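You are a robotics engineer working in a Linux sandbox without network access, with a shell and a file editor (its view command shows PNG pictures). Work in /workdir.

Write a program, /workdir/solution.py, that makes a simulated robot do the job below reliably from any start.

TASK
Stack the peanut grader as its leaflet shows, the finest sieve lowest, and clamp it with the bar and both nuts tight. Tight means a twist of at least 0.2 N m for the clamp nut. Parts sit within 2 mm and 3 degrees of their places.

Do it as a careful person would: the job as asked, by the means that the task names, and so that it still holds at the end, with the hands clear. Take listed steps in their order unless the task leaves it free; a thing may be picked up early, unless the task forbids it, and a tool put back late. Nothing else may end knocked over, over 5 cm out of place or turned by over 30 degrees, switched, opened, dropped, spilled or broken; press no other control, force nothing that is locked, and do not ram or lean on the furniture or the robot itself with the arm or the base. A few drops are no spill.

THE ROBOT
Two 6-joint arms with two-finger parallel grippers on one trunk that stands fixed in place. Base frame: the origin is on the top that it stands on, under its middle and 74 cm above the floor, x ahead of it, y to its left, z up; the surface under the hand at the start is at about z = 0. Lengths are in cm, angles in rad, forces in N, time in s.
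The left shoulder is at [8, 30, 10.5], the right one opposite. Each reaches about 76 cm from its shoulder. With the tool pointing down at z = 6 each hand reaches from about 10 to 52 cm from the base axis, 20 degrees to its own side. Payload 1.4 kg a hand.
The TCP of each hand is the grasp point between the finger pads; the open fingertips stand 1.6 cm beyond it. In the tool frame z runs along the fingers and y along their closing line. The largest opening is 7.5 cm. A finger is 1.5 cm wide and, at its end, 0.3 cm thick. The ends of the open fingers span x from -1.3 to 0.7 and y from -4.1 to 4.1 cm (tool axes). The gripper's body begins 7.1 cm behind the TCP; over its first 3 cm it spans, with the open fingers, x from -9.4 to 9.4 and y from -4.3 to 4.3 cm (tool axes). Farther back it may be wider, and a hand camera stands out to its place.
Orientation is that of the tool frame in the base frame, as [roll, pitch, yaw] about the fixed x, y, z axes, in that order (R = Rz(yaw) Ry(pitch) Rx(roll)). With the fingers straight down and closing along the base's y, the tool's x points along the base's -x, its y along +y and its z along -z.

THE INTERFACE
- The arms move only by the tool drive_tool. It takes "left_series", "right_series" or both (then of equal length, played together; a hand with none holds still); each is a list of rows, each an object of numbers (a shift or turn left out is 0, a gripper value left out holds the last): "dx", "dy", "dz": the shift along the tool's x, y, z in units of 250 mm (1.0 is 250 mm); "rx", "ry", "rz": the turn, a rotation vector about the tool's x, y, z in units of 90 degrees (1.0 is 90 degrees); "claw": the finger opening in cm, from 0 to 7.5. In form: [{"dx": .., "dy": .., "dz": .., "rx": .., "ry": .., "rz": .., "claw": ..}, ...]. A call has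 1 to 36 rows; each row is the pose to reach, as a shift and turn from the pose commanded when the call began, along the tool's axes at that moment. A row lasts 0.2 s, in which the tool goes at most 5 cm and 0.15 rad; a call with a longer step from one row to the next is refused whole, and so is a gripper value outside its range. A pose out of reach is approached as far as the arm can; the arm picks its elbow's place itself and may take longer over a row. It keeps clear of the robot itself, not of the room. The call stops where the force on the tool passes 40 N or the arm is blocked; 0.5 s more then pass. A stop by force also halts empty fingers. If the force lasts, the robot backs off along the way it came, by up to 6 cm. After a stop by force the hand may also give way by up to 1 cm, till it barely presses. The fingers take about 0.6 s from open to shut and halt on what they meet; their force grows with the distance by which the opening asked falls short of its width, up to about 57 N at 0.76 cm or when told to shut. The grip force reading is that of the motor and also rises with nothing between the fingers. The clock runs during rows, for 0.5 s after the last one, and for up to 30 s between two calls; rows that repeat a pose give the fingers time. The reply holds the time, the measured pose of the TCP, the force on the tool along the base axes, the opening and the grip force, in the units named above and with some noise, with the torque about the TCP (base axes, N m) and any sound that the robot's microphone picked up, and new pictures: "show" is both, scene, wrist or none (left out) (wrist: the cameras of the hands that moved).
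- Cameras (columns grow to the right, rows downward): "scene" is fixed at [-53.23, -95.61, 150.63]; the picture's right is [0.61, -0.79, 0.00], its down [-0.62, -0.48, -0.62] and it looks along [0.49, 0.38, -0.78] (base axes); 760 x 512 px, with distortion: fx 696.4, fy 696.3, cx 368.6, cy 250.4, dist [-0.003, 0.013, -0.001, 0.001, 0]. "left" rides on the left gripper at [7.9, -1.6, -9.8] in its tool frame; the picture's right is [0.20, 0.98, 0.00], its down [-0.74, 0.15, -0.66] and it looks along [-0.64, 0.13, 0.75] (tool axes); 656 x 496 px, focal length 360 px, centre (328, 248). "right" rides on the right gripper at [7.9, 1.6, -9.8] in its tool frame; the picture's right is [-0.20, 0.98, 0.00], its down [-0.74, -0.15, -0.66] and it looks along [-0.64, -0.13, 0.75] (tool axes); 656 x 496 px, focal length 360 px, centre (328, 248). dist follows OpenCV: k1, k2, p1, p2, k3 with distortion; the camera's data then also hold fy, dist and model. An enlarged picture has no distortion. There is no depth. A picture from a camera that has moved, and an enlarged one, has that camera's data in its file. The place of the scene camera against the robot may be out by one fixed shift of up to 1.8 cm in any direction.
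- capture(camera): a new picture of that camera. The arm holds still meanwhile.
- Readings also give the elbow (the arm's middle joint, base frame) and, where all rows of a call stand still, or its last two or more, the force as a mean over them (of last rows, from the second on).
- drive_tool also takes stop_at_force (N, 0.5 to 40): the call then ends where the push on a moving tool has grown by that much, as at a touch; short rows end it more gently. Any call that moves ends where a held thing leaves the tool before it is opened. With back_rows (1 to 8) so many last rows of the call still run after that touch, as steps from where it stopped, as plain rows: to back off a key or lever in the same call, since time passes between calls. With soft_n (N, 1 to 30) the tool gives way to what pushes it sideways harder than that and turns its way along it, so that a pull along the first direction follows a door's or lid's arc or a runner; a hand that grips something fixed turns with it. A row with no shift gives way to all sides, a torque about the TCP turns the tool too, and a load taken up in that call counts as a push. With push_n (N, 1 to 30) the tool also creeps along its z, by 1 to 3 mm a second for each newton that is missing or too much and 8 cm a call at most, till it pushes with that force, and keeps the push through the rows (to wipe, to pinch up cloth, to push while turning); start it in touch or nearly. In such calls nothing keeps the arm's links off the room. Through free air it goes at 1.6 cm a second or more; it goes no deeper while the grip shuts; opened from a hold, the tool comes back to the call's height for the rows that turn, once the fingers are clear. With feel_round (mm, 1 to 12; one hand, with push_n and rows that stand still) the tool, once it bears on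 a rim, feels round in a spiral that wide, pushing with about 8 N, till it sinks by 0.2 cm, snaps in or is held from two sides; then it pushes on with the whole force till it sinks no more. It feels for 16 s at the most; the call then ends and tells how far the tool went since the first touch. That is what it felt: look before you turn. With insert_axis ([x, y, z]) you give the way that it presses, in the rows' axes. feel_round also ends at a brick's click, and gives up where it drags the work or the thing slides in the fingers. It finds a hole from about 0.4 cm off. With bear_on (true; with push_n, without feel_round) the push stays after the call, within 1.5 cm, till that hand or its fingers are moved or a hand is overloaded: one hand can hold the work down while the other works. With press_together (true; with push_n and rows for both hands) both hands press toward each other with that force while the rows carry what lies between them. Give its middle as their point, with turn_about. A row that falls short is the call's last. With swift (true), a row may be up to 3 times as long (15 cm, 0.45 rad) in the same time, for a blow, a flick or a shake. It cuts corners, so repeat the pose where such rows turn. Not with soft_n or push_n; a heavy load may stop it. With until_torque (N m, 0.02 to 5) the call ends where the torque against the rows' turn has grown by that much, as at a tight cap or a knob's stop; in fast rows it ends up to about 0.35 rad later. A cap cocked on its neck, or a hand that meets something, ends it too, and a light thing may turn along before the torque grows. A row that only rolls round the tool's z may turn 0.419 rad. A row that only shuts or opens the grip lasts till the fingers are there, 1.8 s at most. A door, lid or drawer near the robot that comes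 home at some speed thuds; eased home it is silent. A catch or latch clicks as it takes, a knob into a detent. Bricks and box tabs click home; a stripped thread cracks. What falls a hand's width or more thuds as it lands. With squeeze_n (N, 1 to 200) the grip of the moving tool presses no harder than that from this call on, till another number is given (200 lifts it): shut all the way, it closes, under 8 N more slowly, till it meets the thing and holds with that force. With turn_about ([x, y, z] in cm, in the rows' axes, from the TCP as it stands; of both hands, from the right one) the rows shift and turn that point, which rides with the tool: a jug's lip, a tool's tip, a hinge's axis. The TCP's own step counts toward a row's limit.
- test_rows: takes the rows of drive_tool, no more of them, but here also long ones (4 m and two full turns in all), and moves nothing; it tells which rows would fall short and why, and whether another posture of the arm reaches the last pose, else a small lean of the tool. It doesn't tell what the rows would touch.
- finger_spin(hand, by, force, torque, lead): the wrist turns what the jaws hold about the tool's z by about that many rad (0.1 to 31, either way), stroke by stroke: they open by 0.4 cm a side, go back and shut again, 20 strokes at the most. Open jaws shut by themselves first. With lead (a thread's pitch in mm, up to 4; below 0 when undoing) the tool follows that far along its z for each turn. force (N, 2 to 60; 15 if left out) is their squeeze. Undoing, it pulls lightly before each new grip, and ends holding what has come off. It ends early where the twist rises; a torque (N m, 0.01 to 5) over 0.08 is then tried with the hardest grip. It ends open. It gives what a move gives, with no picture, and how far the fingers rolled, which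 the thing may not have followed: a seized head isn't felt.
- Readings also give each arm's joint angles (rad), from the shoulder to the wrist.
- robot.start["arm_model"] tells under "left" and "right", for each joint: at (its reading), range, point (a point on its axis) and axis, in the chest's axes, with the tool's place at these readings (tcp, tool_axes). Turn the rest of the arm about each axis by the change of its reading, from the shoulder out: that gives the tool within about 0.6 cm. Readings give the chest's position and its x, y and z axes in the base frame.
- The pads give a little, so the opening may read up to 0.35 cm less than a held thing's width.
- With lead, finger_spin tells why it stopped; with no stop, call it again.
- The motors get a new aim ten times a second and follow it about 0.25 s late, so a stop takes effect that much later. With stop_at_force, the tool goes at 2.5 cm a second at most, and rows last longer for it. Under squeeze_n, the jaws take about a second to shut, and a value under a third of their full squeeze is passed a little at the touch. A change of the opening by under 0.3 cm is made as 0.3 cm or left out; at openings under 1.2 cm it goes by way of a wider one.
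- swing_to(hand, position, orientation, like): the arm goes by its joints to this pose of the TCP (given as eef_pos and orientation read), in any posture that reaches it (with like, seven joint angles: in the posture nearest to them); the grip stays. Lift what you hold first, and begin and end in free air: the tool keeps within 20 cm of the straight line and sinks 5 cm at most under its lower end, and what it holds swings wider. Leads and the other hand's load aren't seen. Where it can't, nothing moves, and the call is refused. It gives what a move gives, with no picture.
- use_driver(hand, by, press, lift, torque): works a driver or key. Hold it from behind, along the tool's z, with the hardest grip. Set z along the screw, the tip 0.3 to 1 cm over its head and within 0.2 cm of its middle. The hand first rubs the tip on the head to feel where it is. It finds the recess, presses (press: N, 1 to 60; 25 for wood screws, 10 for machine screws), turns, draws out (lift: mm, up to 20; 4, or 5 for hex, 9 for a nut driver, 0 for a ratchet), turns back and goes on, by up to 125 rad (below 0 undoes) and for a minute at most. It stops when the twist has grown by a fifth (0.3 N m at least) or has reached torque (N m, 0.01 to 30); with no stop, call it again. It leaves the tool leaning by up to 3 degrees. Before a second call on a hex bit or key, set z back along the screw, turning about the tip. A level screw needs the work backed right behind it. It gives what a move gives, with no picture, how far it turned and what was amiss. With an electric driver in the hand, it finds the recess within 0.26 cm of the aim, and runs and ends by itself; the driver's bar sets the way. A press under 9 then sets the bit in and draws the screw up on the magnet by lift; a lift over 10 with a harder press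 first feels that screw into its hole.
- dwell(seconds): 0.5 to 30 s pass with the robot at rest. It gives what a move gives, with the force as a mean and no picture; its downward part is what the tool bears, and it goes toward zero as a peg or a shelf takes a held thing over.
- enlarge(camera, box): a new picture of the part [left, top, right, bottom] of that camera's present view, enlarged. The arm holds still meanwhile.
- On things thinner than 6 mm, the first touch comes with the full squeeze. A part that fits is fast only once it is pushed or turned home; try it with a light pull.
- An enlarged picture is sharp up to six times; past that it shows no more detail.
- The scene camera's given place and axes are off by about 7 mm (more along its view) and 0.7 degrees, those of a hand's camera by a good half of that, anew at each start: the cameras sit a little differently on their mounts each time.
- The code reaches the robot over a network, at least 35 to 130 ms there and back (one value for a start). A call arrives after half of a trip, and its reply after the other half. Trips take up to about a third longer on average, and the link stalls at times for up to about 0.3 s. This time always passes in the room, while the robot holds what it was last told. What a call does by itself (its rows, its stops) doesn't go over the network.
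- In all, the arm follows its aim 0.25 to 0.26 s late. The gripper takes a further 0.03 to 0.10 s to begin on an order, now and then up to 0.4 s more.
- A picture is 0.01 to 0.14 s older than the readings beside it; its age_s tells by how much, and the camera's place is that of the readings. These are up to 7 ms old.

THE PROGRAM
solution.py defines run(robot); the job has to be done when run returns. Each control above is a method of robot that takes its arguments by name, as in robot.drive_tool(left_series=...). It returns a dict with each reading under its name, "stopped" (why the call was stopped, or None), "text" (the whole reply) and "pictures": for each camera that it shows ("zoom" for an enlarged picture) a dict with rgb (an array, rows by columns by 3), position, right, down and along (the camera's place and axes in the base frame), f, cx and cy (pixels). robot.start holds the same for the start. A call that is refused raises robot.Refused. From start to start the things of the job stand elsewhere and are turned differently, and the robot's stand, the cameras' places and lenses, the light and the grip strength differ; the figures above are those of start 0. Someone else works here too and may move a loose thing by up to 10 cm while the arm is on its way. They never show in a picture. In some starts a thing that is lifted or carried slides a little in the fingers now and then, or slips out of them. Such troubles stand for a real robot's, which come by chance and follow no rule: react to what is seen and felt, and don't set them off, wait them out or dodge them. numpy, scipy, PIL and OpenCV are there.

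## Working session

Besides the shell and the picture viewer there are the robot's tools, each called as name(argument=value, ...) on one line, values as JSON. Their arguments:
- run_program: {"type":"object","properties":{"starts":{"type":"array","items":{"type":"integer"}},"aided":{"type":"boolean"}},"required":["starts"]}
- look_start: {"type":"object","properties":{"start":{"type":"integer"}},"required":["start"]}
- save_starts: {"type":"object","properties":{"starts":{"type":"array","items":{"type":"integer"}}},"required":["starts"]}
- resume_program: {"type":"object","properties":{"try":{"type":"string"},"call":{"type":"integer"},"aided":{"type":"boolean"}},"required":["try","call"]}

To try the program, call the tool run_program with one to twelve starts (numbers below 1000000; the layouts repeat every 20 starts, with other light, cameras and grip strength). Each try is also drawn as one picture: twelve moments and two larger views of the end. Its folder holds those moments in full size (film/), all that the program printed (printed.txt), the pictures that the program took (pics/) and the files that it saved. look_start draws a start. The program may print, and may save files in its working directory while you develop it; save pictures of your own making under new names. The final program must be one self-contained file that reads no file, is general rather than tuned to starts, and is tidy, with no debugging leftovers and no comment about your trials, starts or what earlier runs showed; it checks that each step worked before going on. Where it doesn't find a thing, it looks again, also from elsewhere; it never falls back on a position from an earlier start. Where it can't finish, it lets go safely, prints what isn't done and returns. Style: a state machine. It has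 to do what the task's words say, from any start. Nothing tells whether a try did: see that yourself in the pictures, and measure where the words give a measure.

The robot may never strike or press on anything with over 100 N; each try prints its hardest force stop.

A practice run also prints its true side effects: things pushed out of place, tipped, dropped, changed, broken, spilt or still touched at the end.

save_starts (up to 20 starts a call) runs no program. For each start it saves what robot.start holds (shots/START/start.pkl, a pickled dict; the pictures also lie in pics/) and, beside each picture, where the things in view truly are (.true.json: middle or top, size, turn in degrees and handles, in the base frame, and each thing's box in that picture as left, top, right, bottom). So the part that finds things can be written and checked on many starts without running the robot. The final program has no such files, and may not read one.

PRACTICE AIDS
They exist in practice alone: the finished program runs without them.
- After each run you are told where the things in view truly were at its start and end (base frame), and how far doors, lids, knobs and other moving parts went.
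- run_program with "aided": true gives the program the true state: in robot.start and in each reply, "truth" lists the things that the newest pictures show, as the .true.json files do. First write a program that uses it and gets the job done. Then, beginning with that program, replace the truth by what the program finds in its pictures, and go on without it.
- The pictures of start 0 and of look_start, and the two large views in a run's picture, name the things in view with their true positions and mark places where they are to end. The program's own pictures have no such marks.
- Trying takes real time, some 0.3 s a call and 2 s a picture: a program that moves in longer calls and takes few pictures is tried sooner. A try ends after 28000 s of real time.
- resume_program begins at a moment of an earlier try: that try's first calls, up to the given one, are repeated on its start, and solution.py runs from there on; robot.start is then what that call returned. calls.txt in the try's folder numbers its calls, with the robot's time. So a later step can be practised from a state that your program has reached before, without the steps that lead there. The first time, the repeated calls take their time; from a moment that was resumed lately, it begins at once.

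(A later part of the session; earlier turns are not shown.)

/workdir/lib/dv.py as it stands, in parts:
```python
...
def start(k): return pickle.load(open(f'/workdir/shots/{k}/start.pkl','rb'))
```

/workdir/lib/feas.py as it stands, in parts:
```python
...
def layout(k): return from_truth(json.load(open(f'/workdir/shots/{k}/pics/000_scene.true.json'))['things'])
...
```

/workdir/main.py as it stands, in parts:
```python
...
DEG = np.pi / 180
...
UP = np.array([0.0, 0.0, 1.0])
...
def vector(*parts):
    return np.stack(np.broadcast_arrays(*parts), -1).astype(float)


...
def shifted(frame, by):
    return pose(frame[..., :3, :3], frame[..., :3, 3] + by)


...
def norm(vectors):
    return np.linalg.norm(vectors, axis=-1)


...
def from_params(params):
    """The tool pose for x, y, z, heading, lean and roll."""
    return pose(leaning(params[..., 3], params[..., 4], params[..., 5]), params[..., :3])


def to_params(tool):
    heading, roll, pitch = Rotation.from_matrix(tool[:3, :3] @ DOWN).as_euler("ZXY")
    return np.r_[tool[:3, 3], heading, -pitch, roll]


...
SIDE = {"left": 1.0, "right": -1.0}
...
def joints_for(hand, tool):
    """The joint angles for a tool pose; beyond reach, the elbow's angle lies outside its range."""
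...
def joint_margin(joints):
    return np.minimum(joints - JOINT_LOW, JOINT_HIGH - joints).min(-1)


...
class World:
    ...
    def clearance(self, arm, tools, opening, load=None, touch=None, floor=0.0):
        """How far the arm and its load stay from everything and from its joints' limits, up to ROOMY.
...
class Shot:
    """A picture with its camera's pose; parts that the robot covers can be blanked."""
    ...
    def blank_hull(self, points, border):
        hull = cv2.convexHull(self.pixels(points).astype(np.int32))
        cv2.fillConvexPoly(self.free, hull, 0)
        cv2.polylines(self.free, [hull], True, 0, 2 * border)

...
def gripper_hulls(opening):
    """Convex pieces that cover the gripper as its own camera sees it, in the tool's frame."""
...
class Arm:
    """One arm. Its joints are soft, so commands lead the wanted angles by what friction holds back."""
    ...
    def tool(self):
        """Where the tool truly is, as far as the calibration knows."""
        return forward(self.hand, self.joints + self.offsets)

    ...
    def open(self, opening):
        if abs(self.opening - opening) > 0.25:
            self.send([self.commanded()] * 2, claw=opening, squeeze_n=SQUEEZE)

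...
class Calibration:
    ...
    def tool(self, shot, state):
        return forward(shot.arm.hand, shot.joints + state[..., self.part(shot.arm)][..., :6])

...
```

run_program(starts=[20,21,22,23,24,25,46,27,28,29], aided=true)

```text
start 20: the program ran to its end; ended at 68 s after 41 calls; force stops 0; side effects: none; picture: runs/029_start20/film.png
truly, at the start (base frame, cm): grader stand middle [35.6, -25.7, 11.4], turned -91.0 degrees; catch pan middle [26.8, -42.5, 2.9], turned -91.0 degrees; blue sieve middle [47.1, 1.8, 2.9], turned -96.0 degrees; green sieve middle [42.5, -58.5, 2.9], turned 142.0 degrees; yellow sieve middle [27.4, -8.5, 2.9], turned -91.0 degrees; red sieve middle [30.2, 4.9, 2.9], turned -91.0 degrees; grader lid middle [25.9, -58.3, 2.6], turned 142.0 degrees; clamp bar middle [23.1, -25.5, 1.8], turned -91.0 degrees; clamp nut middle [19.5, 1.8, 1.9], turned 116.0 degrees; clamp nut middle [35.3, -40.9, 1.9], turned -165.0 degrees; peanut grader board middle [35.6, -25.7, 0.6], turned -91.0 degrees; peanut grader leaflet middle [64.2, -30.0, 13.3], turned -90.0 degrees
truly, at the end (base frame, cm): grader stand middle [35.6, -25.7, 11.4], turned -91.0 degrees; catch pan middle [26.8, -42.5, 2.9], turned -91.0 degrees; blue sieve middle [47.1, 1.8, 2.9], turned -96.0 degrees; green sieve middle [42.5, -58.5, 2.9], turned 142.0 degrees; yellow sieve middle [27.4, -8.5, 2.9], turned -91.0 degrees; red sieve middle [30.2, 4.9, 2.9], turned -91.0 degrees; grader lid middle [25.9, -58.3, 2.6], turned 142.0 degrees; clamp bar middle [23.1, -25.5, 1.8], turned -91.0 degrees; clamp nut middle [19.5, 1.8, 1.9], turned 116.0 degrees; clamp nut middle [35.3, -40.9, 1.9], turned -165.0 degrees; peanut grader board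 middle [35.6, -25.7, 0.6], turned -91.0 degrees; peanut grader leaflet middle [64.2, -30.0, 13.3], turned -90.0 degrees
END pan [16.95 -8.51 -0.  ] blu [-27.7   11.02  -0.  ] gre [32.67  7.47 -0.  ] yel [-17.05  -8.5   -0.  ] red [-30.5   -5.93  -0.  ] lid [32.76 -9.13  0.  ] bar [  0.02 -12.5    0.  ] fir [-27.21 -16.58  -0.  ] sec [15.2  -0.03 -0.  ]
built 0 tight 0 setbacks {} calls 41 t 64.8 cpu 6

start 21: the program ran to its end; ended at 67 s after 45 calls; force stops 0; side effects: none; picture: runs/029_start21/film.png
truly, at the start (base frame, cm): grader stand middle [35.4, -6.5, 11.4], turned 179.0 degrees; catch pan middle [23.5, -22.0, 2.9], turned -90.0 degrees; blue sieve middle [39.3, 22.7, 2.9], turned 20.0 degrees; green sieve middle [44.6, -38.3, 2.9], turned -175.0 degrees; yellow sieve middle [19.4, 12.9, 2.9], turned -96.0 degrees; red sieve middle [20.4, 26.8, 2.9], turned 58.0 degrees; grader lid middle [22.3, -37.4, 2.6], turned -174.0 degrees; clamp bar middle [11.4, -4.2, 0.6], turned -93.0 degrees; clamp nut middle [29.5, 16.0, 1.9], turned 23.0 degrees; clamp nut middle [42.6, -17.7, 1.9], turned 136.0 degrees; peanut grader board middle [32.0, -5.0, 0.6], turned -90.0 degrees; peanut grader leaflet middle [59.2, -5.0, 13.3], turned -90.0 degrees
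truly, at the end (base frame, cm): grader stand middle [35.4, -6.5, 11.4], turned 179.0 degrees; catch pan middle [23.5, -22.0, 2.9], turned -90.0 degrees; blue sieve middle [39.3, 22.7, 2.9], turned 20.0 degrees; green sieve middle [44.6, -38.3, 2.9], turned -175.0 degrees; yellow sieve middle [19.4, 12.9, 2.9], turned -96.0 degrees; grader lid middle [22.3, -37.4, 2.6], turned -174.0 degrees; clamp bar middle [11.4, -4.2, 0.6], turned -93.0 degrees; clamp nut middle [29.5, 16.0, 1.9], turned 23.0 degrees; clamp nut middle [42.6, -17.7, 1.9], turned 136.0 degrees
END pan [11.63 15.71 -0.  ] blu [ -3.39 -29.26  -0.  ] gre [-9.75 31.63 -0.  ] yel [ 16.34 -19.12  -0.  ] red [ 15.58 -33.03  -0.  ] lid [12.56 31.12  0.  ] bar [24.04 -1.88 -1.2 ] fir [  6.29 -22.39  -0.  ] sec [-7.39 11.07 -0.  ]
built 0 tight 0 setbacks {} calls 45 t 63.1 cpu 8

start 22: the program ran to its end; ended at 59 s after 41 calls; force stops 0; side effects: none; picture: runs/029_start22/film.png
truly, at the start (base frame, cm): grader stand middle [37.0, -15.0, 11.4], turned -90.0 degrees; catch pan middle [24.0, -36.1, 2.9], turned 9.0 degrees; blue sieve middle [45.4, 10.3, 2.9], turned -132.0 degrees; green sieve middle [47.4, -40.6, 2.9], turned -175.0 degrees; yellow sieve middle [19.3, 0.8, 2.8], turned 90.0 degrees; red sieve middle [26.4, 13.9, 2.9], turned -169.0 degrees; grader lid middle [26.4, -50.0, 2.6], turned 66.0 degrees; clamp bar middle [24.6, -17.0, 1.8], turned 113.0 degrees; clamp nut middle [36.9, 22.8, 1.9], turned 166.0 degrees; clamp nut middle [37.7, -32.3, 1.9], turned 45.0 degrees; peanut grader board middle [37.0, -15.0, 0.6], turned -90.0 degrees; peanut grader leaflet middle [64.2, -15.0, 13.3], turned -90.0 degrees
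truly, at the end (base frame, cm): grader stand middle [37.0, -15.0, 11.4], turned -90.0 degrees; catch pan middle [24.0, -36.1, 2.9], turned 9.0 degrees; blue sieve middle [45.4, 10.3, 2.9], turned -132.0 degrees; green sieve middle [47.4, -40.6, 2.9], turned -175.0 degrees; yellow sieve middle [19.3, 0.8, 2.8], turned 90.0 degrees; red sieve middle [26.4, 13.9, 2.9], turned -169.0 degrees; grader lid middle [26.4, -50.0, 2.6], turned 66.0 degrees; clamp bar middle [24.6, -17.0, 1.8], turned 113.0 degrees; clamp nut middle [36.9, 22.8, 1.9], turned 166.0 degrees; clamp nut middle [37.7, -32.3, 1.9], turned 45.0 degrees; peanut grader board middle [37.0, -15.0, 0.6], turned -90.0 degrees
END pan [ 21.1 -13.   -0. ] blu [-25.3   8.4  -0. ] gre [25.6 10.4 -0. ] yel [-15.8  -17.26  -0.04] red [-28.9 -10.6  -0. ] lid [ 35.  -10.6   0. ] bar [  2.  -12.4   0. ] fir [-37.8  -0.1  -0. ] sec [17.3  0.7 -0. ]
built 0 tight 0 setbacks {} calls 41 t 57.1 cpu 6

start 23: the program ran to its end; ended at 22 s after 5 calls; force stops 0; side effects: none; picture: runs/029_start23/film.png
truly, at the start (base frame, cm): grader stand middle [40.1, -14.3, 11.4], turned -48.0 degrees; catch pan middle [20.4, -15.1, 2.9], turned -30.0 degrees; blue sieve middle [48.6, 15.0, 2.9], turned -99.0 degrees; green sieve middle [46.6, -49.0, 2.9], turned -52.0 degrees; yellow sieve middle [19.1, 1.1, 2.9], turned 163.0 degrees; red sieve middle [25.5, 16.5, 2.9], turned -166.0 degrees; grader lid middle [27.5, -38.9, 2.6], turned 94.0 degrees; clamp bar middle [15.6, -38.7, 0.6], turned -101.0 degrees; clamp nut middle [37.7, 15.6, 1.9], turned -121.0 degrees; clamp nut middle [38.0, -33.7, 1.9], turned 49.0 degrees; peanut grader board middle [35.1, -18.0, 0.6], turned -88.0 degrees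; peanut grader leaflet middle [64.2, -20.0, 13.3], turned -90.0 degrees
truly, at the end (base frame, cm): grader stand middle [40.1, -14.3, 11.4], turned -48.0 degrees; catch pan middle [20.4, -15.1, 2.9], turned -30.0 degrees; blue sieve middle [48.6, 15.0, 2.9], turned -99.0 degrees; green sieve middle [46.6, -49.0, 2.9], turned -52.0 degrees; yellow sieve middle [19.1, 1.1, 2.9], turned 163.0 degrees; red sieve middle [25.5, 16.5, 2.9], turned -166.0 degrees; grader lid middle [27.5, -38.9, 2.6], turned 94.0 degrees; clamp bar middle [15.6, -38.7, 0.6], turned -101.0 degrees; clamp nut middle [37.7, 15.6, 1.9], turned -121.0 degrees; clamp nut middle [38.0, -33.7, 1.9], turned 49.0 degrees; peanut grader board middle [35.1, -18.0, 0.6], turned -88.0 degrees
[0] survey: the board is not in sight
[0] survey: the board is not in sight
[0] survey: the board is not in sight
[0] survey: the board is not in sight
[0] survey: the board is not in sight
[0] survey: the board is not in sight
[0] survey: the board is not in sight
[0] survey: the board is not in sight
[0] survey: the board is not in sight
[0] survey: the board is not in sight
[0] survey: the board is not in sight
[0] survey: the board is not in sight
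[0] survey: the board is not in sight
[0] survey: the board is not in sight
[0] survey: the board is not in sight
[0] survey: the board is not in sight
[0] survey: the board is not in sight
[0] survey: the board is not in sight
[0] survey: the board is not in sight
[0] survey: the board is not in sight
[0] survey: the board is not in sight
[0] survey: the board is not in sight
[0] survey: the board is not in sight
[0] survey: the board is not in sight
[0] survey: the board is not in sight
[0] survey: the board is not in sight
Not done (the board is not in sight): the pan is not in its place; the blue is not in its place; the green is not in its place; the yellow is not in its place; the red is not in its place; the lid is not in its place; the bar is not in its place; the first nut is not in its place; the second nut is not in its place; the first nut is not tight; the second nut is not tight.
END pan [-12.59 -15.18  -0.  ] blu [-16.09  25.92  -0.  ] gre [ 30.14 -18.39  -0.  ] yel [-25.5  -5.3  -0. ] red [-32.66   9.76  -0.  ] lid [  9.85 -25.82   0.  ] bar [  1.74 -34.53  -1.2 ] fir [-23.83  18.22  -0.  ] sec [ 13.01 -14.54  -0.  ]
built 0 tight 0 setbacks {} calls 5 t 21.7 cpu 14

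start 24: the program ran to its end; ended at 62 s after 45 calls; force stops 0; side effects: none; picture: runs/029_start24/film.png
truly, at the start (base frame, cm): grader stand middle [37.0, 0.0, 11.4], turned -90.0 degrees; catch pan middle [20.8, -17.5, 2.9], turned 94.0 degrees; blue sieve middle [51.4, 30.0, 2.9], turned -151.0 degrees; green sieve middle [49.5, -29.6, 2.9], turned -153.0 degrees; yellow sieve middle [21.8, 16.5, 2.9], turned 165.0 degrees; red sieve middle [36.0, 28.2, 2.9], turned -167.0 degrees; grader lid middle [26.7, -35.6, 2.6], turned 82.0 degrees; clamp bar middle [19.8, -4.2, 1.8], turned -43.0 degrees; clamp nut middle [21.9, 30.2, 1.9], turned 135.0 degrees; clamp nut middle [46.2, -16.4, 1.9], turned 38.0 degrees; peanut grader board middle [37.0, 0.0, 0.6], turned -90.0 degrees; peanut grader leaflet middle [64.2, 0.0, 13.3], turned -90.0 degrees
truly, at the end (base frame, cm): grader stand middle [37.0, 0.0, 11.4], turned -90.0 degrees; catch pan middle [20.8, -17.5, 2.9], turned 94.0 degrees; blue sieve middle [51.4, 30.0, 2.9], turned -151.0 degrees; green sieve middle [49.5, -29.6, 2.9], turned -153.0 degrees; yellow sieve middle [21.8, 16.5, 2.9], turned 165.0 degrees; red sieve middle [36.0, 28.2, 2.9], turned -167.0 degrees; grader lid middle [26.7, -35.6, 2.6], turned 82.0 degrees; clamp bar middle [19.8, -4.2, 1.8], turned -43.0 degrees; clamp nut middle [21.9, 30.2, 1.9], turned 135.0 degrees; clamp nut middle [46.2, -16.4, 1.9], turned 38.0 degrees
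END pan [ 17.5 -16.2  -0. ] blu [-30.   14.4  -0. ] gre [29.6 12.5 -0. ] yel [-16.5 -15.2  -0. ] red [-28.2  -1.   -0. ] lid [ 35.6 -10.3   0. ] bar [  4.2 -17.2   0. ] fir [-30.2 -15.1  -0. ] sec [16.4  9.2 -0. ]
built 0 tight 0 setbacks {} calls 45 t 59.4 cpu 7

start 25: the program ran to its end; ended at 70 s after 45 calls; force stops 0; side effects: none; picture: runs/029_start25/film.png
truly, at the start (base frame, cm): grader stand middle [42.2, 2.8, 11.4], turned -81.0 degrees; catch pan middle [22.9, -20.3, 2.9], turned 19.0 degrees; blue sieve middle [40.7, 30.0, 2.9], turned 161.0 degrees; green sieve middle [46.6, -31.8, 2.9], turned 175.0 degrees; yellow sieve middle [21.3, 18.4, 2.9], turned 89.0 degrees; red sieve middle [24.9, 31.9, 2.9], turned -100.0 degrees; grader lid middle [30.5, -38.0, 2.6], turned 29.0 degrees; clamp bar middle [21.7, -5.9, 1.8], turned -137.0 degrees; clamp nut middle [46.3, 15.9, 1.9], turned -179.0 degrees; clamp nut middle [37.9, -21.9, 1.9], turned 152.0 degrees; peanut grader board middle [33.4, -1.7, 0.6], turned -86.0 degrees; peanut grader leaflet middle [64.2, 0.0, 13.3], turned -90.0 degrees
truly, at the end (base frame, cm): grader stand middle [42.2, 2.8, 11.4], turned -81.0 degrees; catch pan middle [22.9, -20.3, 2.9], turned 19.0 degrees; blue sieve middle [40.7, 30.0, 2.9], turned 161.0 degrees; green sieve middle [46.6, -31.8, 2.9], turned 175.0 degrees; yellow sieve middle [21.3, 18.4, 2.9], turned 89.0 degrees; red sieve middle [24.9, 31.9, 2.9], turned -100.0 degrees; grader lid middle [30.5, -38.0, 2.6], turned 29.0 degrees; clamp bar middle [21.7, -5.9, 1.8], turned -137.0 degrees; clamp nut middle [46.3, 15.9, 1.9], turned -179.0 degrees; clamp nut middle [37.9, -21.9, 1.9], turned 152.0 degrees
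END pan [ 19.8  -22.68  -0.  ] blu [-27.1    2.77  -0.  ] gre [34.86 -1.07 -0.  ] yel [-18.68 -18.2   -0.  ] red [-31.45 -12.53  -0.  ] lid [ 38.47 -17.94   0.  ] bar [  5.39 -21.61   0.  ] fir [-12.3   6.1  -0. ] sec [23.72 -8.11 -0.  ]
built 0 tight 0 setbacks {} calls 45 t 66.3 cpu 7

start 46: the program ran to its end; ended at 65 s after 45 calls; force stops 0; side effects: none; picture: runs/029_start46/film.png
truly, at the start (base frame, cm): grader stand middle [44.4, 0.1, 11.4], turned -96.0 degrees; catch pan middle [28.5, -17.0, 2.9], turned -90.0 degrees; blue sieve middle [52.2, 35.7, 2.7], turned 166.0 degrees; green sieve middle [45.0, -26.3, 2.9], turned -74.0 degrees; yellow sieve middle [30.9, 7.7, 2.9], turned 90.0 degrees; red sieve middle [25.7, 33.8, 2.9], turned -157.0 degrees; grader lid middle [27.9, -37.8, 2.6], turned -116.0 degrees; clamp bar middle [13.7, 4.8, 0.6], turned -110.0 degrees; clamp nut middle [40.4, 14.1, 1.9], turned 169.0 degrees; clamp nut middle [31.2, -27.6, 1.9], turned 156.0 degrees; peanut grader board middle [37.0, 0.0, 0.6], turned -90.0 degrees; peanut grader leaflet middle [64.7, -1.4, 13.3], turned -90.0 degrees
truly, at the end (base frame, cm): grader stand middle [44.4, 0.1, 11.4], turned -96.0 degrees; catch pan middle [28.5, -17.0, 2.9], turned -90.0 degrees; blue sieve middle [52.2, 35.7, 2.7], turned 166.0 degrees; green sieve middle [45.0, -26.3, 2.9], turned -74.0 degrees; yellow sieve middle [30.9, 7.7, 2.9], turned 90.0 degrees; red sieve middle [25.7, 33.8, 2.9], turned -157.0 degrees; grader lid middle [27.9, -37.8, 2.6], turned -116.0 degrees; clamp bar middle [13.7, 4.8, 0.6], turned -110.0 degrees; clamp nut middle [40.4, 14.1, 1.9], turned 169.0 degrees; clamp nut middle [31.2, -27.6, 1.9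], turned 156.0 degrees
END pan [ 18.67 -14.03  -0.  ] blu [-36.22   4.04  -0.2 ] gre [26.19  3.36 -0.  ] yel [ -6.15 -14.22  -0.  ] red [-31.56 -22.12  -0.  ] lid [ 39.42 -12.45   0.  ] bar [ -1.47 -31.02  -1.2 ] fir [-13.51  -5.44  -0.  ] sec [ 28.93 -10.23  -0.  ]
built 0 tight 0 setbacks {} calls 45 t 62.3 cpu 7

start 27: the program ran to its end; ended at 68 s after 45 calls; force stops 0; side effects: none; picture: runs/029_start27/film.png
truly, at the start (base frame, cm): grader stand middle [42.0, 1.1, 11.4], turned -91.0 degrees; catch pan middle [25.1, -18.6, 2.9], turned -180.0 degrees; blue sieve middle [43.7, 40.1, 2.9], turned -104.0 degrees; green sieve middle [37.4, -18.1, 2.9], turned -178.0 degrees; yellow sieve middle [20.0, 18.2, 2.9], turned 118.0 degrees; red sieve middle [21.3, 35.8, 2.9], turned -91.0 degrees; grader lid middle [26.7, -33.1, 2.5], turned -151.0 degrees; clamp bar middle [24.4, -0.3, 1.8], turned 46.0 degrees; clamp nut middle [34.6, 16.2, 1.9], turned 0.0 degrees; clamp nut middle [46.8, -17.8, 1.9], turned 178.0 degrees; peanut grader board middle [33.4, 5.3, 0.6], turned -92.0 degrees; peanut grader leaflet middle [63.9, 7.2, 13.3], turned -91.0 degrees
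truly, at the end (base frame, cm): grader stand middle [42.0, 1.1, 11.4], turned -91.0 degrees; catch pan middle [25.1, -18.6, 2.9], turned -180.0 degrees; blue sieve middle [43.7, 40.1, 2.9], turned -104.0 degrees; green sieve middle [37.4, -18.1, 2.9], turned -178.0 degrees; yellow sieve middle [20.0, 18.2, 2.9], turned 118.0 degrees; red sieve middle [21.3, 35.8, 2.9], turned -91.0 degrees; grader lid middle [26.7, -33.1, 2.5], turned -151.0 degrees; clamp bar middle [24.4, -0.3, 1.8], turned 46.0 degrees; clamp nut middle [34.6, 16.2, 1.9], turned 0.0 degrees; clamp nut middle [46.8, -17.8, 1.9], turned 178.0 degrees
END pan [ 19.99 -16.55  -0.  ] blu [-39.02   1.02  -0.  ] gre [19.28 -4.26 -0.  ] yel [-16.71 -22.3   -0.  ] red [-34.33 -21.3   -0.  ] lid [ 34.46 -14.7   -0.1 ] bar [  1.71 -17.57   0.  ] fir [-14.97  -7.66  -0.  ] sec [18.81  5.13 -0.  ]
built 0 tight 0 setbacks {} calls 45 t 64.8 cpu 7

start 28: the program ran to its end; ended at 66 s after 45 calls; force stops 0; side effects: none; picture: runs/029_start28/film.png
truly, at the start (base frame, cm): grader stand middle [43.8, 5.6, 11.4], turned -91.0 degrees; catch pan middle [16.2, -5.9, 2.5], turned -12.0 degrees; blue sieve middle [39.9, 42.4, 2.9], turned 15.0 degrees; green sieve middle [46.5, -24.9, 2.9], turned -172.0 degrees; yellow sieve middle [28.5, 26.3, 2.9], turned 151.0 degrees; red sieve middle [20.1, 41.5, 2.9], turned -153.0 degrees; grader lid middle [20.4, -21.4, 2.6], turned 175.0 degrees; clamp bar middle [20.1, 5.7, 1.8], turned 164.0 degrees; clamp nut middle [49.0, 23.9, 1.9], turned -13.0 degrees; clamp nut middle [37.7, -10.3, 1.9], turned 117.0 degrees; peanut grader board middle [35.5, 7.8, 0.6], turned -89.0 degrees; peanut grader leaflet middle [64.2, 10.0, 13.3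], turned -90.0 degrees
truly, at the end (base frame, cm): grader stand middle [43.8, 5.6, 11.4], turned -91.0 degrees; catch pan middle [16.2, -5.9, 2.5], turned -12.0 degrees; blue sieve middle [39.9, 42.4, 2.9], turned 15.0 degrees; green sieve middle [46.5, -24.9, 2.9], turned -172.0 degrees; yellow sieve middle [28.5, 26.3, 2.9], turned 151.0 degrees; red sieve middle [20.1, 41.5, 2.9], turned -153.0 degrees; grader lid middle [20.4, -21.4, 2.6], turned 175.0 degrees; clamp bar middle [20.1, 5.7, 1.8], turned 164.0 degrees; clamp nut middle [49.0, 23.9, 1.9], turned -13.0 degrees; clamp nut middle [37.7, -10.3, 1.9], turned 117.0 degrees
END pan [ 11.98 -27.4   -0.4 ] blu [-36.73  -4.54  -0.  ] gre [30.45  3.23 -0.  ] yel [-20.43 -15.66  -0.  ] red [-35.48 -24.32  -0.  ] lid [ 27.4  -22.93   0.  ] bar [  0.31 -23.7    0.  ] fir [-18.39   4.88  -0.  ] sec [16.   -5.82 -0.  ]
built 0 tight 0 setbacks {} calls 45 t 63.4 cpu 7

start 29: the program ran to its end; ended at 66 s after 45 calls; force stops 0; side effects: none; picture: runs/029_start29/film.png
truly, at the start (base frame, cm): grader stand middle [43.3, -3.4, 11.4], turned 5.0 degrees; catch pan middle [28.5, -17.0, 2.9], turned -90.0 degrees; blue sieve middle [45.0, 30.5, 2.9], turned -90.0 degrees; green sieve middle [50.2, -30.4, 2.9], turned 28.0 degrees; yellow sieve middle [32.1, 21.2, 2.9], turned -169.0 degrees; red sieve middle [30.8, 37.4, 2.9], turned -173.0 degrees; grader lid middle [29.4, -30.4, 2.6], turned 36.0 degrees; clamp bar middle [13.0, -9.5, 0.6], turned -87.0 degrees; clamp nut middle [54.7, 30.8, 1.3], turned 149.0 degrees; clamp nut middle [39.5, -23.7, 1.9], turned 9.0 degrees; peanut grader board middle [37.0, 0.0, 0.6], turned -90.0 degrees; peanut grader leaflet middle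 [64.2, 0.0, 13.3], turned -90.0 degrees
truly, at the end (base frame, cm): grader stand middle [43.3, -3.4, 11.4], turned 5.0 degrees; catch pan middle [28.5, -17.0, 2.9], turned -90.0 degrees; blue sieve middle [45.0, 30.5, 2.9], turned -90.0 degrees; green sieve middle [50.2, -30.4, 2.9], turned 28.0 degrees; yellow sieve middle [32.1, 21.2, 2.9], turned -169.0 degrees; red sieve middle [30.8, 37.4, 2.9], turned -173.0 degrees; grader lid middle [29.4, -30.4, 2.6], turned 36.0 degrees; clamp bar middle [13.0, -9.5, 0.6], turned -87.0 degrees; clamp nut middle [54.7, 30.8, 1.3], turned 149.0 degrees; clamp nut middle [39.5, -23.7, 1.9], turned 9.0 degrees
END pan [-15.93 -12.26  -0.  ] blu [ 4.65 33.62 -0.  ] gre [  4.52 -27.5   -0.  ] yel [-9.01 25.48 -0.  ] red [-8.9  41.73 -0.  ] lid [-16.2  -25.69   0.  ] bar [-30.72  -3.44  -1.2 ] fir [14.34 33.08 -0.6 ] sec [ -5.55 -19.89  -0.  ]
built 0 tight 0 setbacks {} calls 45 t 63.3 cpu 7
```

View /workdir/shots/3/pics/000_scene.png

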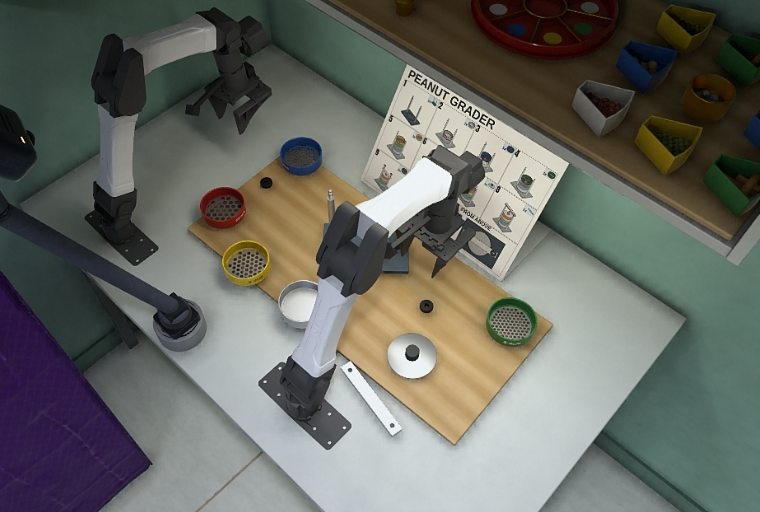

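```bash
cd /workdir; python - <<'P'
import pickle,numpy as np
np.set_printoptions(precision=2,suppress=True)
for k in range(20):
    p=pickle.load(open(f'shots/{k}/start.pkl','rb'))['pictures']['scene']
    c=np.array(p['position']); r=c-[35,0,1]
    print(k,c,np.array(p['along']),round(p['f']),p['rgb'].shape,'elev',round(np.degrees(np.arcsin(r[2]/np.linalg.norm(r)))),'dist',round(np.linalg.norm(r)))
P
```

```text
0 [-53.23 -95.61 150.63] [ 0.49  0.38 -0.78] 696 (512, 760, 3) elev 49 dist 198
1 [-47.2  -89.75  84.61] [ 0.56  0.62 -0.54] 696 (512, 760, 3) elev 34 dist 148
2 [ -17.9  -102.44   95.73] [ 0.35  0.67 -0.66] 696 (512, 760, 3) elev 39 dist 149
3 [-21.89 -73.65 126.74] [ 0.42  0.39 -0.82] 696 (512, 760, 3) elev 53 dist 156
4 [-27.22  60.63 112.75] [ 0.45 -0.43 -0.78] 696 (512, 760, 3) elev 52 dist 142
5 [  6.02 -58.39  86.7 ] [ 0.22  0.57 -0.79] 523 (512, 760, 3) elev 53 dist 108
6 [-43.74 -72.31 149.1 ] [ 0.43  0.39 -0.81] 696 (512, 760, 3) elev 54 dist 183
7 [-27.07 -44.64  76.52] [ 0.62  0.42 -0.67] 678 (512, 760, 3) elev 45 dist 107
8 [-22.31 -77.42 102.01] [ 0.41  0.61 -0.68] 696 (512, 760, 3) elev 46 dist 140
9 [-7.13 -0.07 61.5 ] [ 0.59 -0.01 -0.81] 334 (512, 760, 3) elev 55 dist 74
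10 [-22.43 -60.3  124.76] [ 0.36  0.4  -0.85] 696 (512, 760, 3) elev 56 dist 149
11 [-17.18 -70.01 115.45] [ 0.37  0.5  -0.78] 696 (512, 760, 3) elev 53 dist 144
12 [ -65.77 -125.6    85.75] [ 0.59  0.69 -0.42] 696 (512, 760, 3) elev 28 dist 182
13 [  1.01 -47.18  91.57] [ 0.25  0.42 -0.87] 524 (512, 760, 3) elev 57 dist 108
14 [-14.17 -65.48 118.88] [ 0.32  0.46 -0.83] 696 (512, 760, 3) elev 55 dist 144
15 [-32.99 -65.29 113.22] [ 0.47  0.45 -0.76] 696 (512, 760, 3) elev 50 dist 147
16 [ -9.05 -50.39  82.33] [ 0.34  0.52 -0.78] 597 (512, 760, 3) elev 51 dist 105
17 [-11.19 -49.89  80.64] [ 0.38  0.5  -0.78] 574 (512, 760, 3) elev 50 dist 105
18 [-27.41  40.24  66.56] [ 0.52 -0.64 -0.57] 680 (512, 760, 3) elev 41 dist 99
19 [ -3.82  34.25 136.65] [ 0.18 -0.26 -0.95] 696 (512, 760, 3) elev 69 dist 145
```

```bash
cd /workdir; ls runs/029_start23 runs/029_start23/pics; cat runs/029_start23/pics/000_scene.json | head -c 900; python - <<'P'
import json,glob,numpy as np
np.set_printoptions(precision=2,suppress=True)
for f in sorted(glob.glob('runs/*/pics/000_scene.json')):
    p=json.load(open(f)); c=np.array(p['position']); r=c-[35,0,1]
    if '029' in f or '028' in f: print(f.split('/')[1],c,round(p['f']),'elev',round(np.degrees(np.arcsin(r[2]/np.linalg.norm(r)))),'dist',round(np.linalg.norm(r)))
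P
```

```text
runs/029_start23:
calls.txt
film
film.png
fits.pkl
log.txt
moves.pkl
pics
printed.txt
s0.pkl
s1.pkl
s10.pkl
s12.pkl
s13.pkl
s15.pkl
s16.pkl
s18.pkl
s19.pkl
s21.pkl
s22.pkl
s24.pkl
s25.pkl
s27.pkl
s28.pkl
s3.pkl
s30.pkl
s31.pkl
s33.pkl
s34.pkl
s36.pkl
s37.pkl
s39.pkl
s4.pkl
s40.pkl
s42.pkl
s43.pkl
s45.pkl
s46.pkl
s48.pkl
s49.pkl
s51.pkl
s52.pkl
s54.pkl
s55.pkl
s57.pkl
s58.pkl
s6.pkl
s60.pkl
s61.pkl
s63.pkl
s64.pkl
s66.pkl
s67.pkl
s69.pkl
s7.pkl
s70.pkl
s72.pkl
s73.pkl
s75.pkl
s76.pkl
s9.pkl
solution.py

runs/029_start23/pics:
000_left.json
000_left.png
000_right.json
000_right.png
000_scene.json
000_scene.png
007_scene.json
007_scene.png
{"position": [-68.07, -208.12, 70.09], "right": [0.8877, -0.4604, 0.0], "down": [-0.1211, -0.2335, -0.9648], "along": [0.4442, 0.8565, -0.2631], "f": 696.4, "cx": 368.6, "cy": 250.4, "fy": 696.3, "dist": [-0.003, 0.013, -0.001, 0.001, 0], "model": "radial", "age_s": 0.05}028_start0 [-53.23 -95.61 150.63] 696 elev 49 dist 198
028_start13 [  1.01 -47.18  91.57] 524 elev 57 dist 108
028_start3 [-21.89 -73.65 126.74] 696 elev 53 dist 156
028_start4 [-27.22  60.63 112.75] 696 elev 52 dist 142
028_start7 [-27.07 -44.64  76.52] 678 elev 45 dist 107
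028_start9 [-7.13 -0.07 61.5 ] 334 elev 55 dist 74
029_start20 [  7.36 -28.91 114.32] 598 elev 71 dist 120
029_start21 [-14.6  37.3  93. ] 696 elev 56 dist 111
029_start22 [ -48.61 -124.49  116.55] 696 elev 38 dist 189
029_start23 [ -68.07 -208.12   70.09] 696 elev 17 dist 242
029_start24 [-9.46 52.14 81.02] 650 elev 49 dist 105
029_start25 [ 11.4    0.02 107.33] 513 elev 77 dist 109
029_start27 [ -35.61 -104.07  130.43] 696 elev 46 dist 180
029_start28 [-45.11 -65.98  96.81] 696 elev 43 dist 141
029_start29 [  9.8   -6.89 109.21] 592 elev 76 dist 111
029_start46 [-48.98 -79.37 141.71] 696 elev 51 dist 182
```

View /workdir/runs/029_start23/pics/000_scene.png

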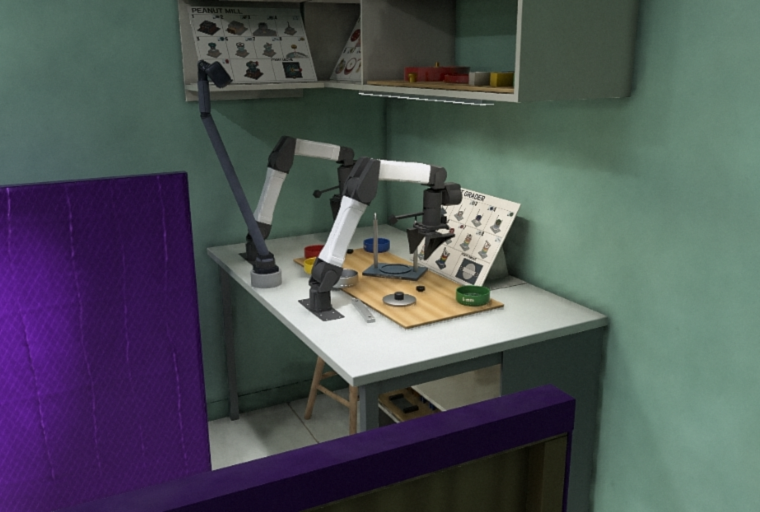

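```bash
cd /workdir; cat > lib/look_opt.py <<'P'
import sys,pickle; sys.path.insert(0,'/workdir'); sys.path.insert(0,'/workdir/lib')
from main import *
from feas import layout
np.set_printoptions(precision=2,suppress=True,linewidth=200)
class R: start=pickle.load(open('/workdir/shots/0/start.pkl','rb'))
w=World(); w.arms={h:Arm(R,h) for h in SIDE}
class A:
    def __init__(s,h,t): s.hand=h; s.offsets=np.zeros(6); s.tool=t
mount={h:w.arms[h].mount for h in SIDE}
pic=R.start['pictures']['left']; base=Shot(pic,np.eye(4),np.ones(3)); free0=base.free.copy()
def mask(h,op):
    base.free=free0.copy(); base.camera=mount[h]
    for hull in gripper_hulls(op): base.blank_hull(hull,5)
    return base.free.copy()
for op in (0,2,4,7.5): print(op,mask('left',op).mean())
# start clearance straight up
for k in range(20):
    L=layout(k); S=pickle.load(open(f'/workdir/shots/{k}/start.pkl','rb'))
    class Q: start=S
    v=World(); v.things=L; v.arms={h:Arm(Q,h) for h in SIDE}
    print(k,L['board'][:2,3],L['stand'][:2,3],[(a.tool[:3,3].round(0),v.clearance(a,shifted(a.tool,np.outer([0,3,6,10,15],UP)),7.5).min().round(1)) for a in v.arms.values()])
P
python lib/look_opt.py
```

```text
0 0.7396796321793863
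2 0.7199086595200629
4 0.6972241345397325
7.5 0.6203838021243115
0 [ 35.6 -25.7] [ 35.7 -25.6] [(array([40., 29., 12.]), np.float64(-35.3)), (array([ 40., -29.,  12.]), np.float64(-37.6))]
1 [32. -5.] [35.4 -6.5] [(array([40., 29., 12.]), np.float64(-34.7)), (array([ 40., -29.,  12.]), np.float64(-37.6))]
2 [ 37. -15.] [ 37. -15.] [(array([40., 29., 11.]), np.float64(-34.1)), (array([ 40., -29.,  13.]), np.float64(-38.7))]
3 [ 35.1 -18. ] [ 40.1 -14.3] [(array([40., 29., 12.]), np.float64(-34.9)), (array([ 40., -29.,  12.]), np.float64(-37.7))]
4 [37.  0.] [37.  0.] [(array([40., 29., 12.]), np.float64(-34.8)), (array([ 40., -29.,  12.]), np.float64(-37.5))]
5 [33.4 -1.7] [42.2  2.8] [(array([40., 29., 11.]), np.float64(-34.8)), (array([ 40., -29.,  12.]), np.float64(-37.7))]
6 [37.  0.] [44.4  0.1] [(array([40., 29., 12.]), np.float64(-35.2)), (array([ 40., -29.,  12.]), np.float64(-37.6))]
7 [33.4  5.3] [42.   1.1] [(array([40., 29., 12.]), np.float64(-36.4)), (array([ 40., -29.,  12.]), np.float64(-37.5))]
8 [35.5  7.8] [43.8  5.6] [(array([40., 29., 12.]), np.float64(-36.0)), (array([ 40., -29.,  12.]), np.float64(-37.5))]
9 [37.  0.] [43.3 -3.4] [(array([40., 29., 11.]), np.float64(-32.1)), (array([ 40., -29.,  12.]), np.float64(-37.4))]
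10 [35.  0.] [43.9  0.8] [(array([40., 29., 12.]), np.float64(-34.6)), (array([ 40., -29.,  12.]), np.float64(-37.8))]
11 [35.1 -0.6] [35.1 -0.6] [(array([40., 29., 11.]), np.float64(-34.1)), (array([ 40., -29.,  12.]), np.float64(-37.5))]
12 [35.6 -0.8] [41.5  6.8] [(array([40., 29., 12.]), np.float64(-34.9)), (array([ 40., -29.,  12.]), np.float64(-37.7))]
13 [36.5  1.2] [37.7  1.9] [(array([40., 29., 12.]), np.float64(-34.8)), (array([ 40., -29.,  12.]), np.float64(-37.5))]
14 [37.  0.] [38.2 -1.5] [(array([40., 29., 12.]), np.float64(-35.0)), (array([ 40., -29.,  12.]), np.float64(-37.7))]
15 [35.7 -0.8] [ 39.6 -11.8] [(array([40., 29., 12.]), np.float64(-35.1)), (array([ 40., -29.,  12.]), np.float64(-37.5))]
16 [36.4 -1.3] [36.4 -1.3] [(array([40., 29., 11.]), np.float64(-34.7)), (array([ 40., -29.,  12.]), np.float64(-37.6))]
17 [34.7  1.5] [37.7  0.1] [(array([40., 29., 12.]), np.float64(-34.6)), (array([ 40., -29.,  12.]), np.float64(-37.6))]
18 [ 36.  -20.3] [ 36.  -20.3] [(array([40., 29., 12.]), np.float64(-35.0)), (array([ 39., -22.,  12.]), np.float64(-37.4))]
19 [36.8 -0.4] [36.8 -0.4] [(array([40., 29., 12.]), np.float64(-35.0)), (array([ 40., -29.,  12.]), np.float64(-37.5))]
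```

```bash
cd /workdir; cat > lib/look_opt.py <<'P'
import sys,pickle; sys.path.insert(0,'/workdir'); sys.path.insert(0,'/workdir/lib')
from main import *
import main
from feas import layout
np.set_printoptions(precision=2,suppress=True,linewidth=200)
def lift(a):
    p=to_params(a.tool); z=np.arange(p[2],27.5,1.0)
    return from_params(vector(p[0],p[1],z,p[3],p[4]+np.maximum(z-13,0)*2.6*DEG,p[5]))
for k in range(20):
    L=layout(k); S=pickle.load(open(f'/workdir/shots/{k}/start.pkl','rb'))
    class Q: start=S
    v=World(); v.things=L; v.arms={h:Arm(Q,h) for h in SIDE}
    if k in(0,18,3,2,15): 
      for a in v.arms.values(): print(k,a.tool[:3,3].round(0),to_params(a.tool)[3:]/DEG,v.clearance(a,lift(a),7.5).round(1),joint_margin(joints_for(a.hand,lift(a))).min())
P
python lib/look_opt.py
```

```text
0 [40. 29. 12.] [ 0.44 -0.11 -1.12] [3.7 2.6 2.4 3.1 3.5 3.7 4.  4.  4.  4.  4.  4.  4.  4.  4.  4. ] 0.11051770418423357
0 [ 40. -29.  12.] [-0.73 -0.29  1.18] [2.9 2.  2.7 2.8 2.6 2.6 2.9 3.1 3.1 3.3 3.6 4.  4.  4.  4.  3.8] 0.10060353061571758
2 [40. 29. 11.] [ 0.32  0.29 -0.89] [4.  3.4 2.4 3.  3.5 3.7 4.  4.  4.  4.  4.  4.  4.  4.  4.  4.  4. ] 0.1095517656957965
2 [ 40. -29.  13.] [-0.61 -0.    0.32] [2.  1.8 1.7 1.7 1.7 2.  2.1 2.5 3.  3.4 3.8 4.  4.  4.  4. ] 0.10830650559184951
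3 [40. 29. 12.] [ 0.43  0.11 -1.01] [3.8 2.9 2.6 3.2 3.6 3.8 4.  4.  4.  4.  4.  4.  4.  4.  4.  4. ] 0.11516186529155159
3 [ 40. -29.  12.] [-0.62 -0.52  1.12] [2.7 1.8 2.5 2.8 3.1 3.2 3.5 4.  4.  4.  4.  4.  4.  4.  4.  3.8] 0.09531097803667343
15 [40. 29. 12.] [ 0.33 -0.4  -1.18] [3.7 2.6 2.2 2.8 3.4 3.6 3.9 4.  4.  4.  4.  4.  4.  4.  4.  4. ] 0.1054134265439004
15 [ 40. -29.  12.] [-0.49 -0.    1.29] [3.1 2.1 2.8 3.4 3.6 3.9 4.  4.  4.  4.  4.  4.  4.  4.  4.  3.9] 0.10256744735887313
18 [40. 29. 12.] [ 0.44 -0.11 -1.29] [3.7 2.8 2.3 3.  3.5 3.7 3.9 4.  4.  4.  4.  4.  4.  4.  4.  4. ] 0.10816610266929994
18 [ 39. -22.  12.] [ 0.78 -0.23 -0.21] [1.8 1.8 1.5 1.5 1.4 1.5 1.4 1.6 1.8 2.1 2.5 2.9 3.5 4.  4.  3.8] 0.0995596871211748
```

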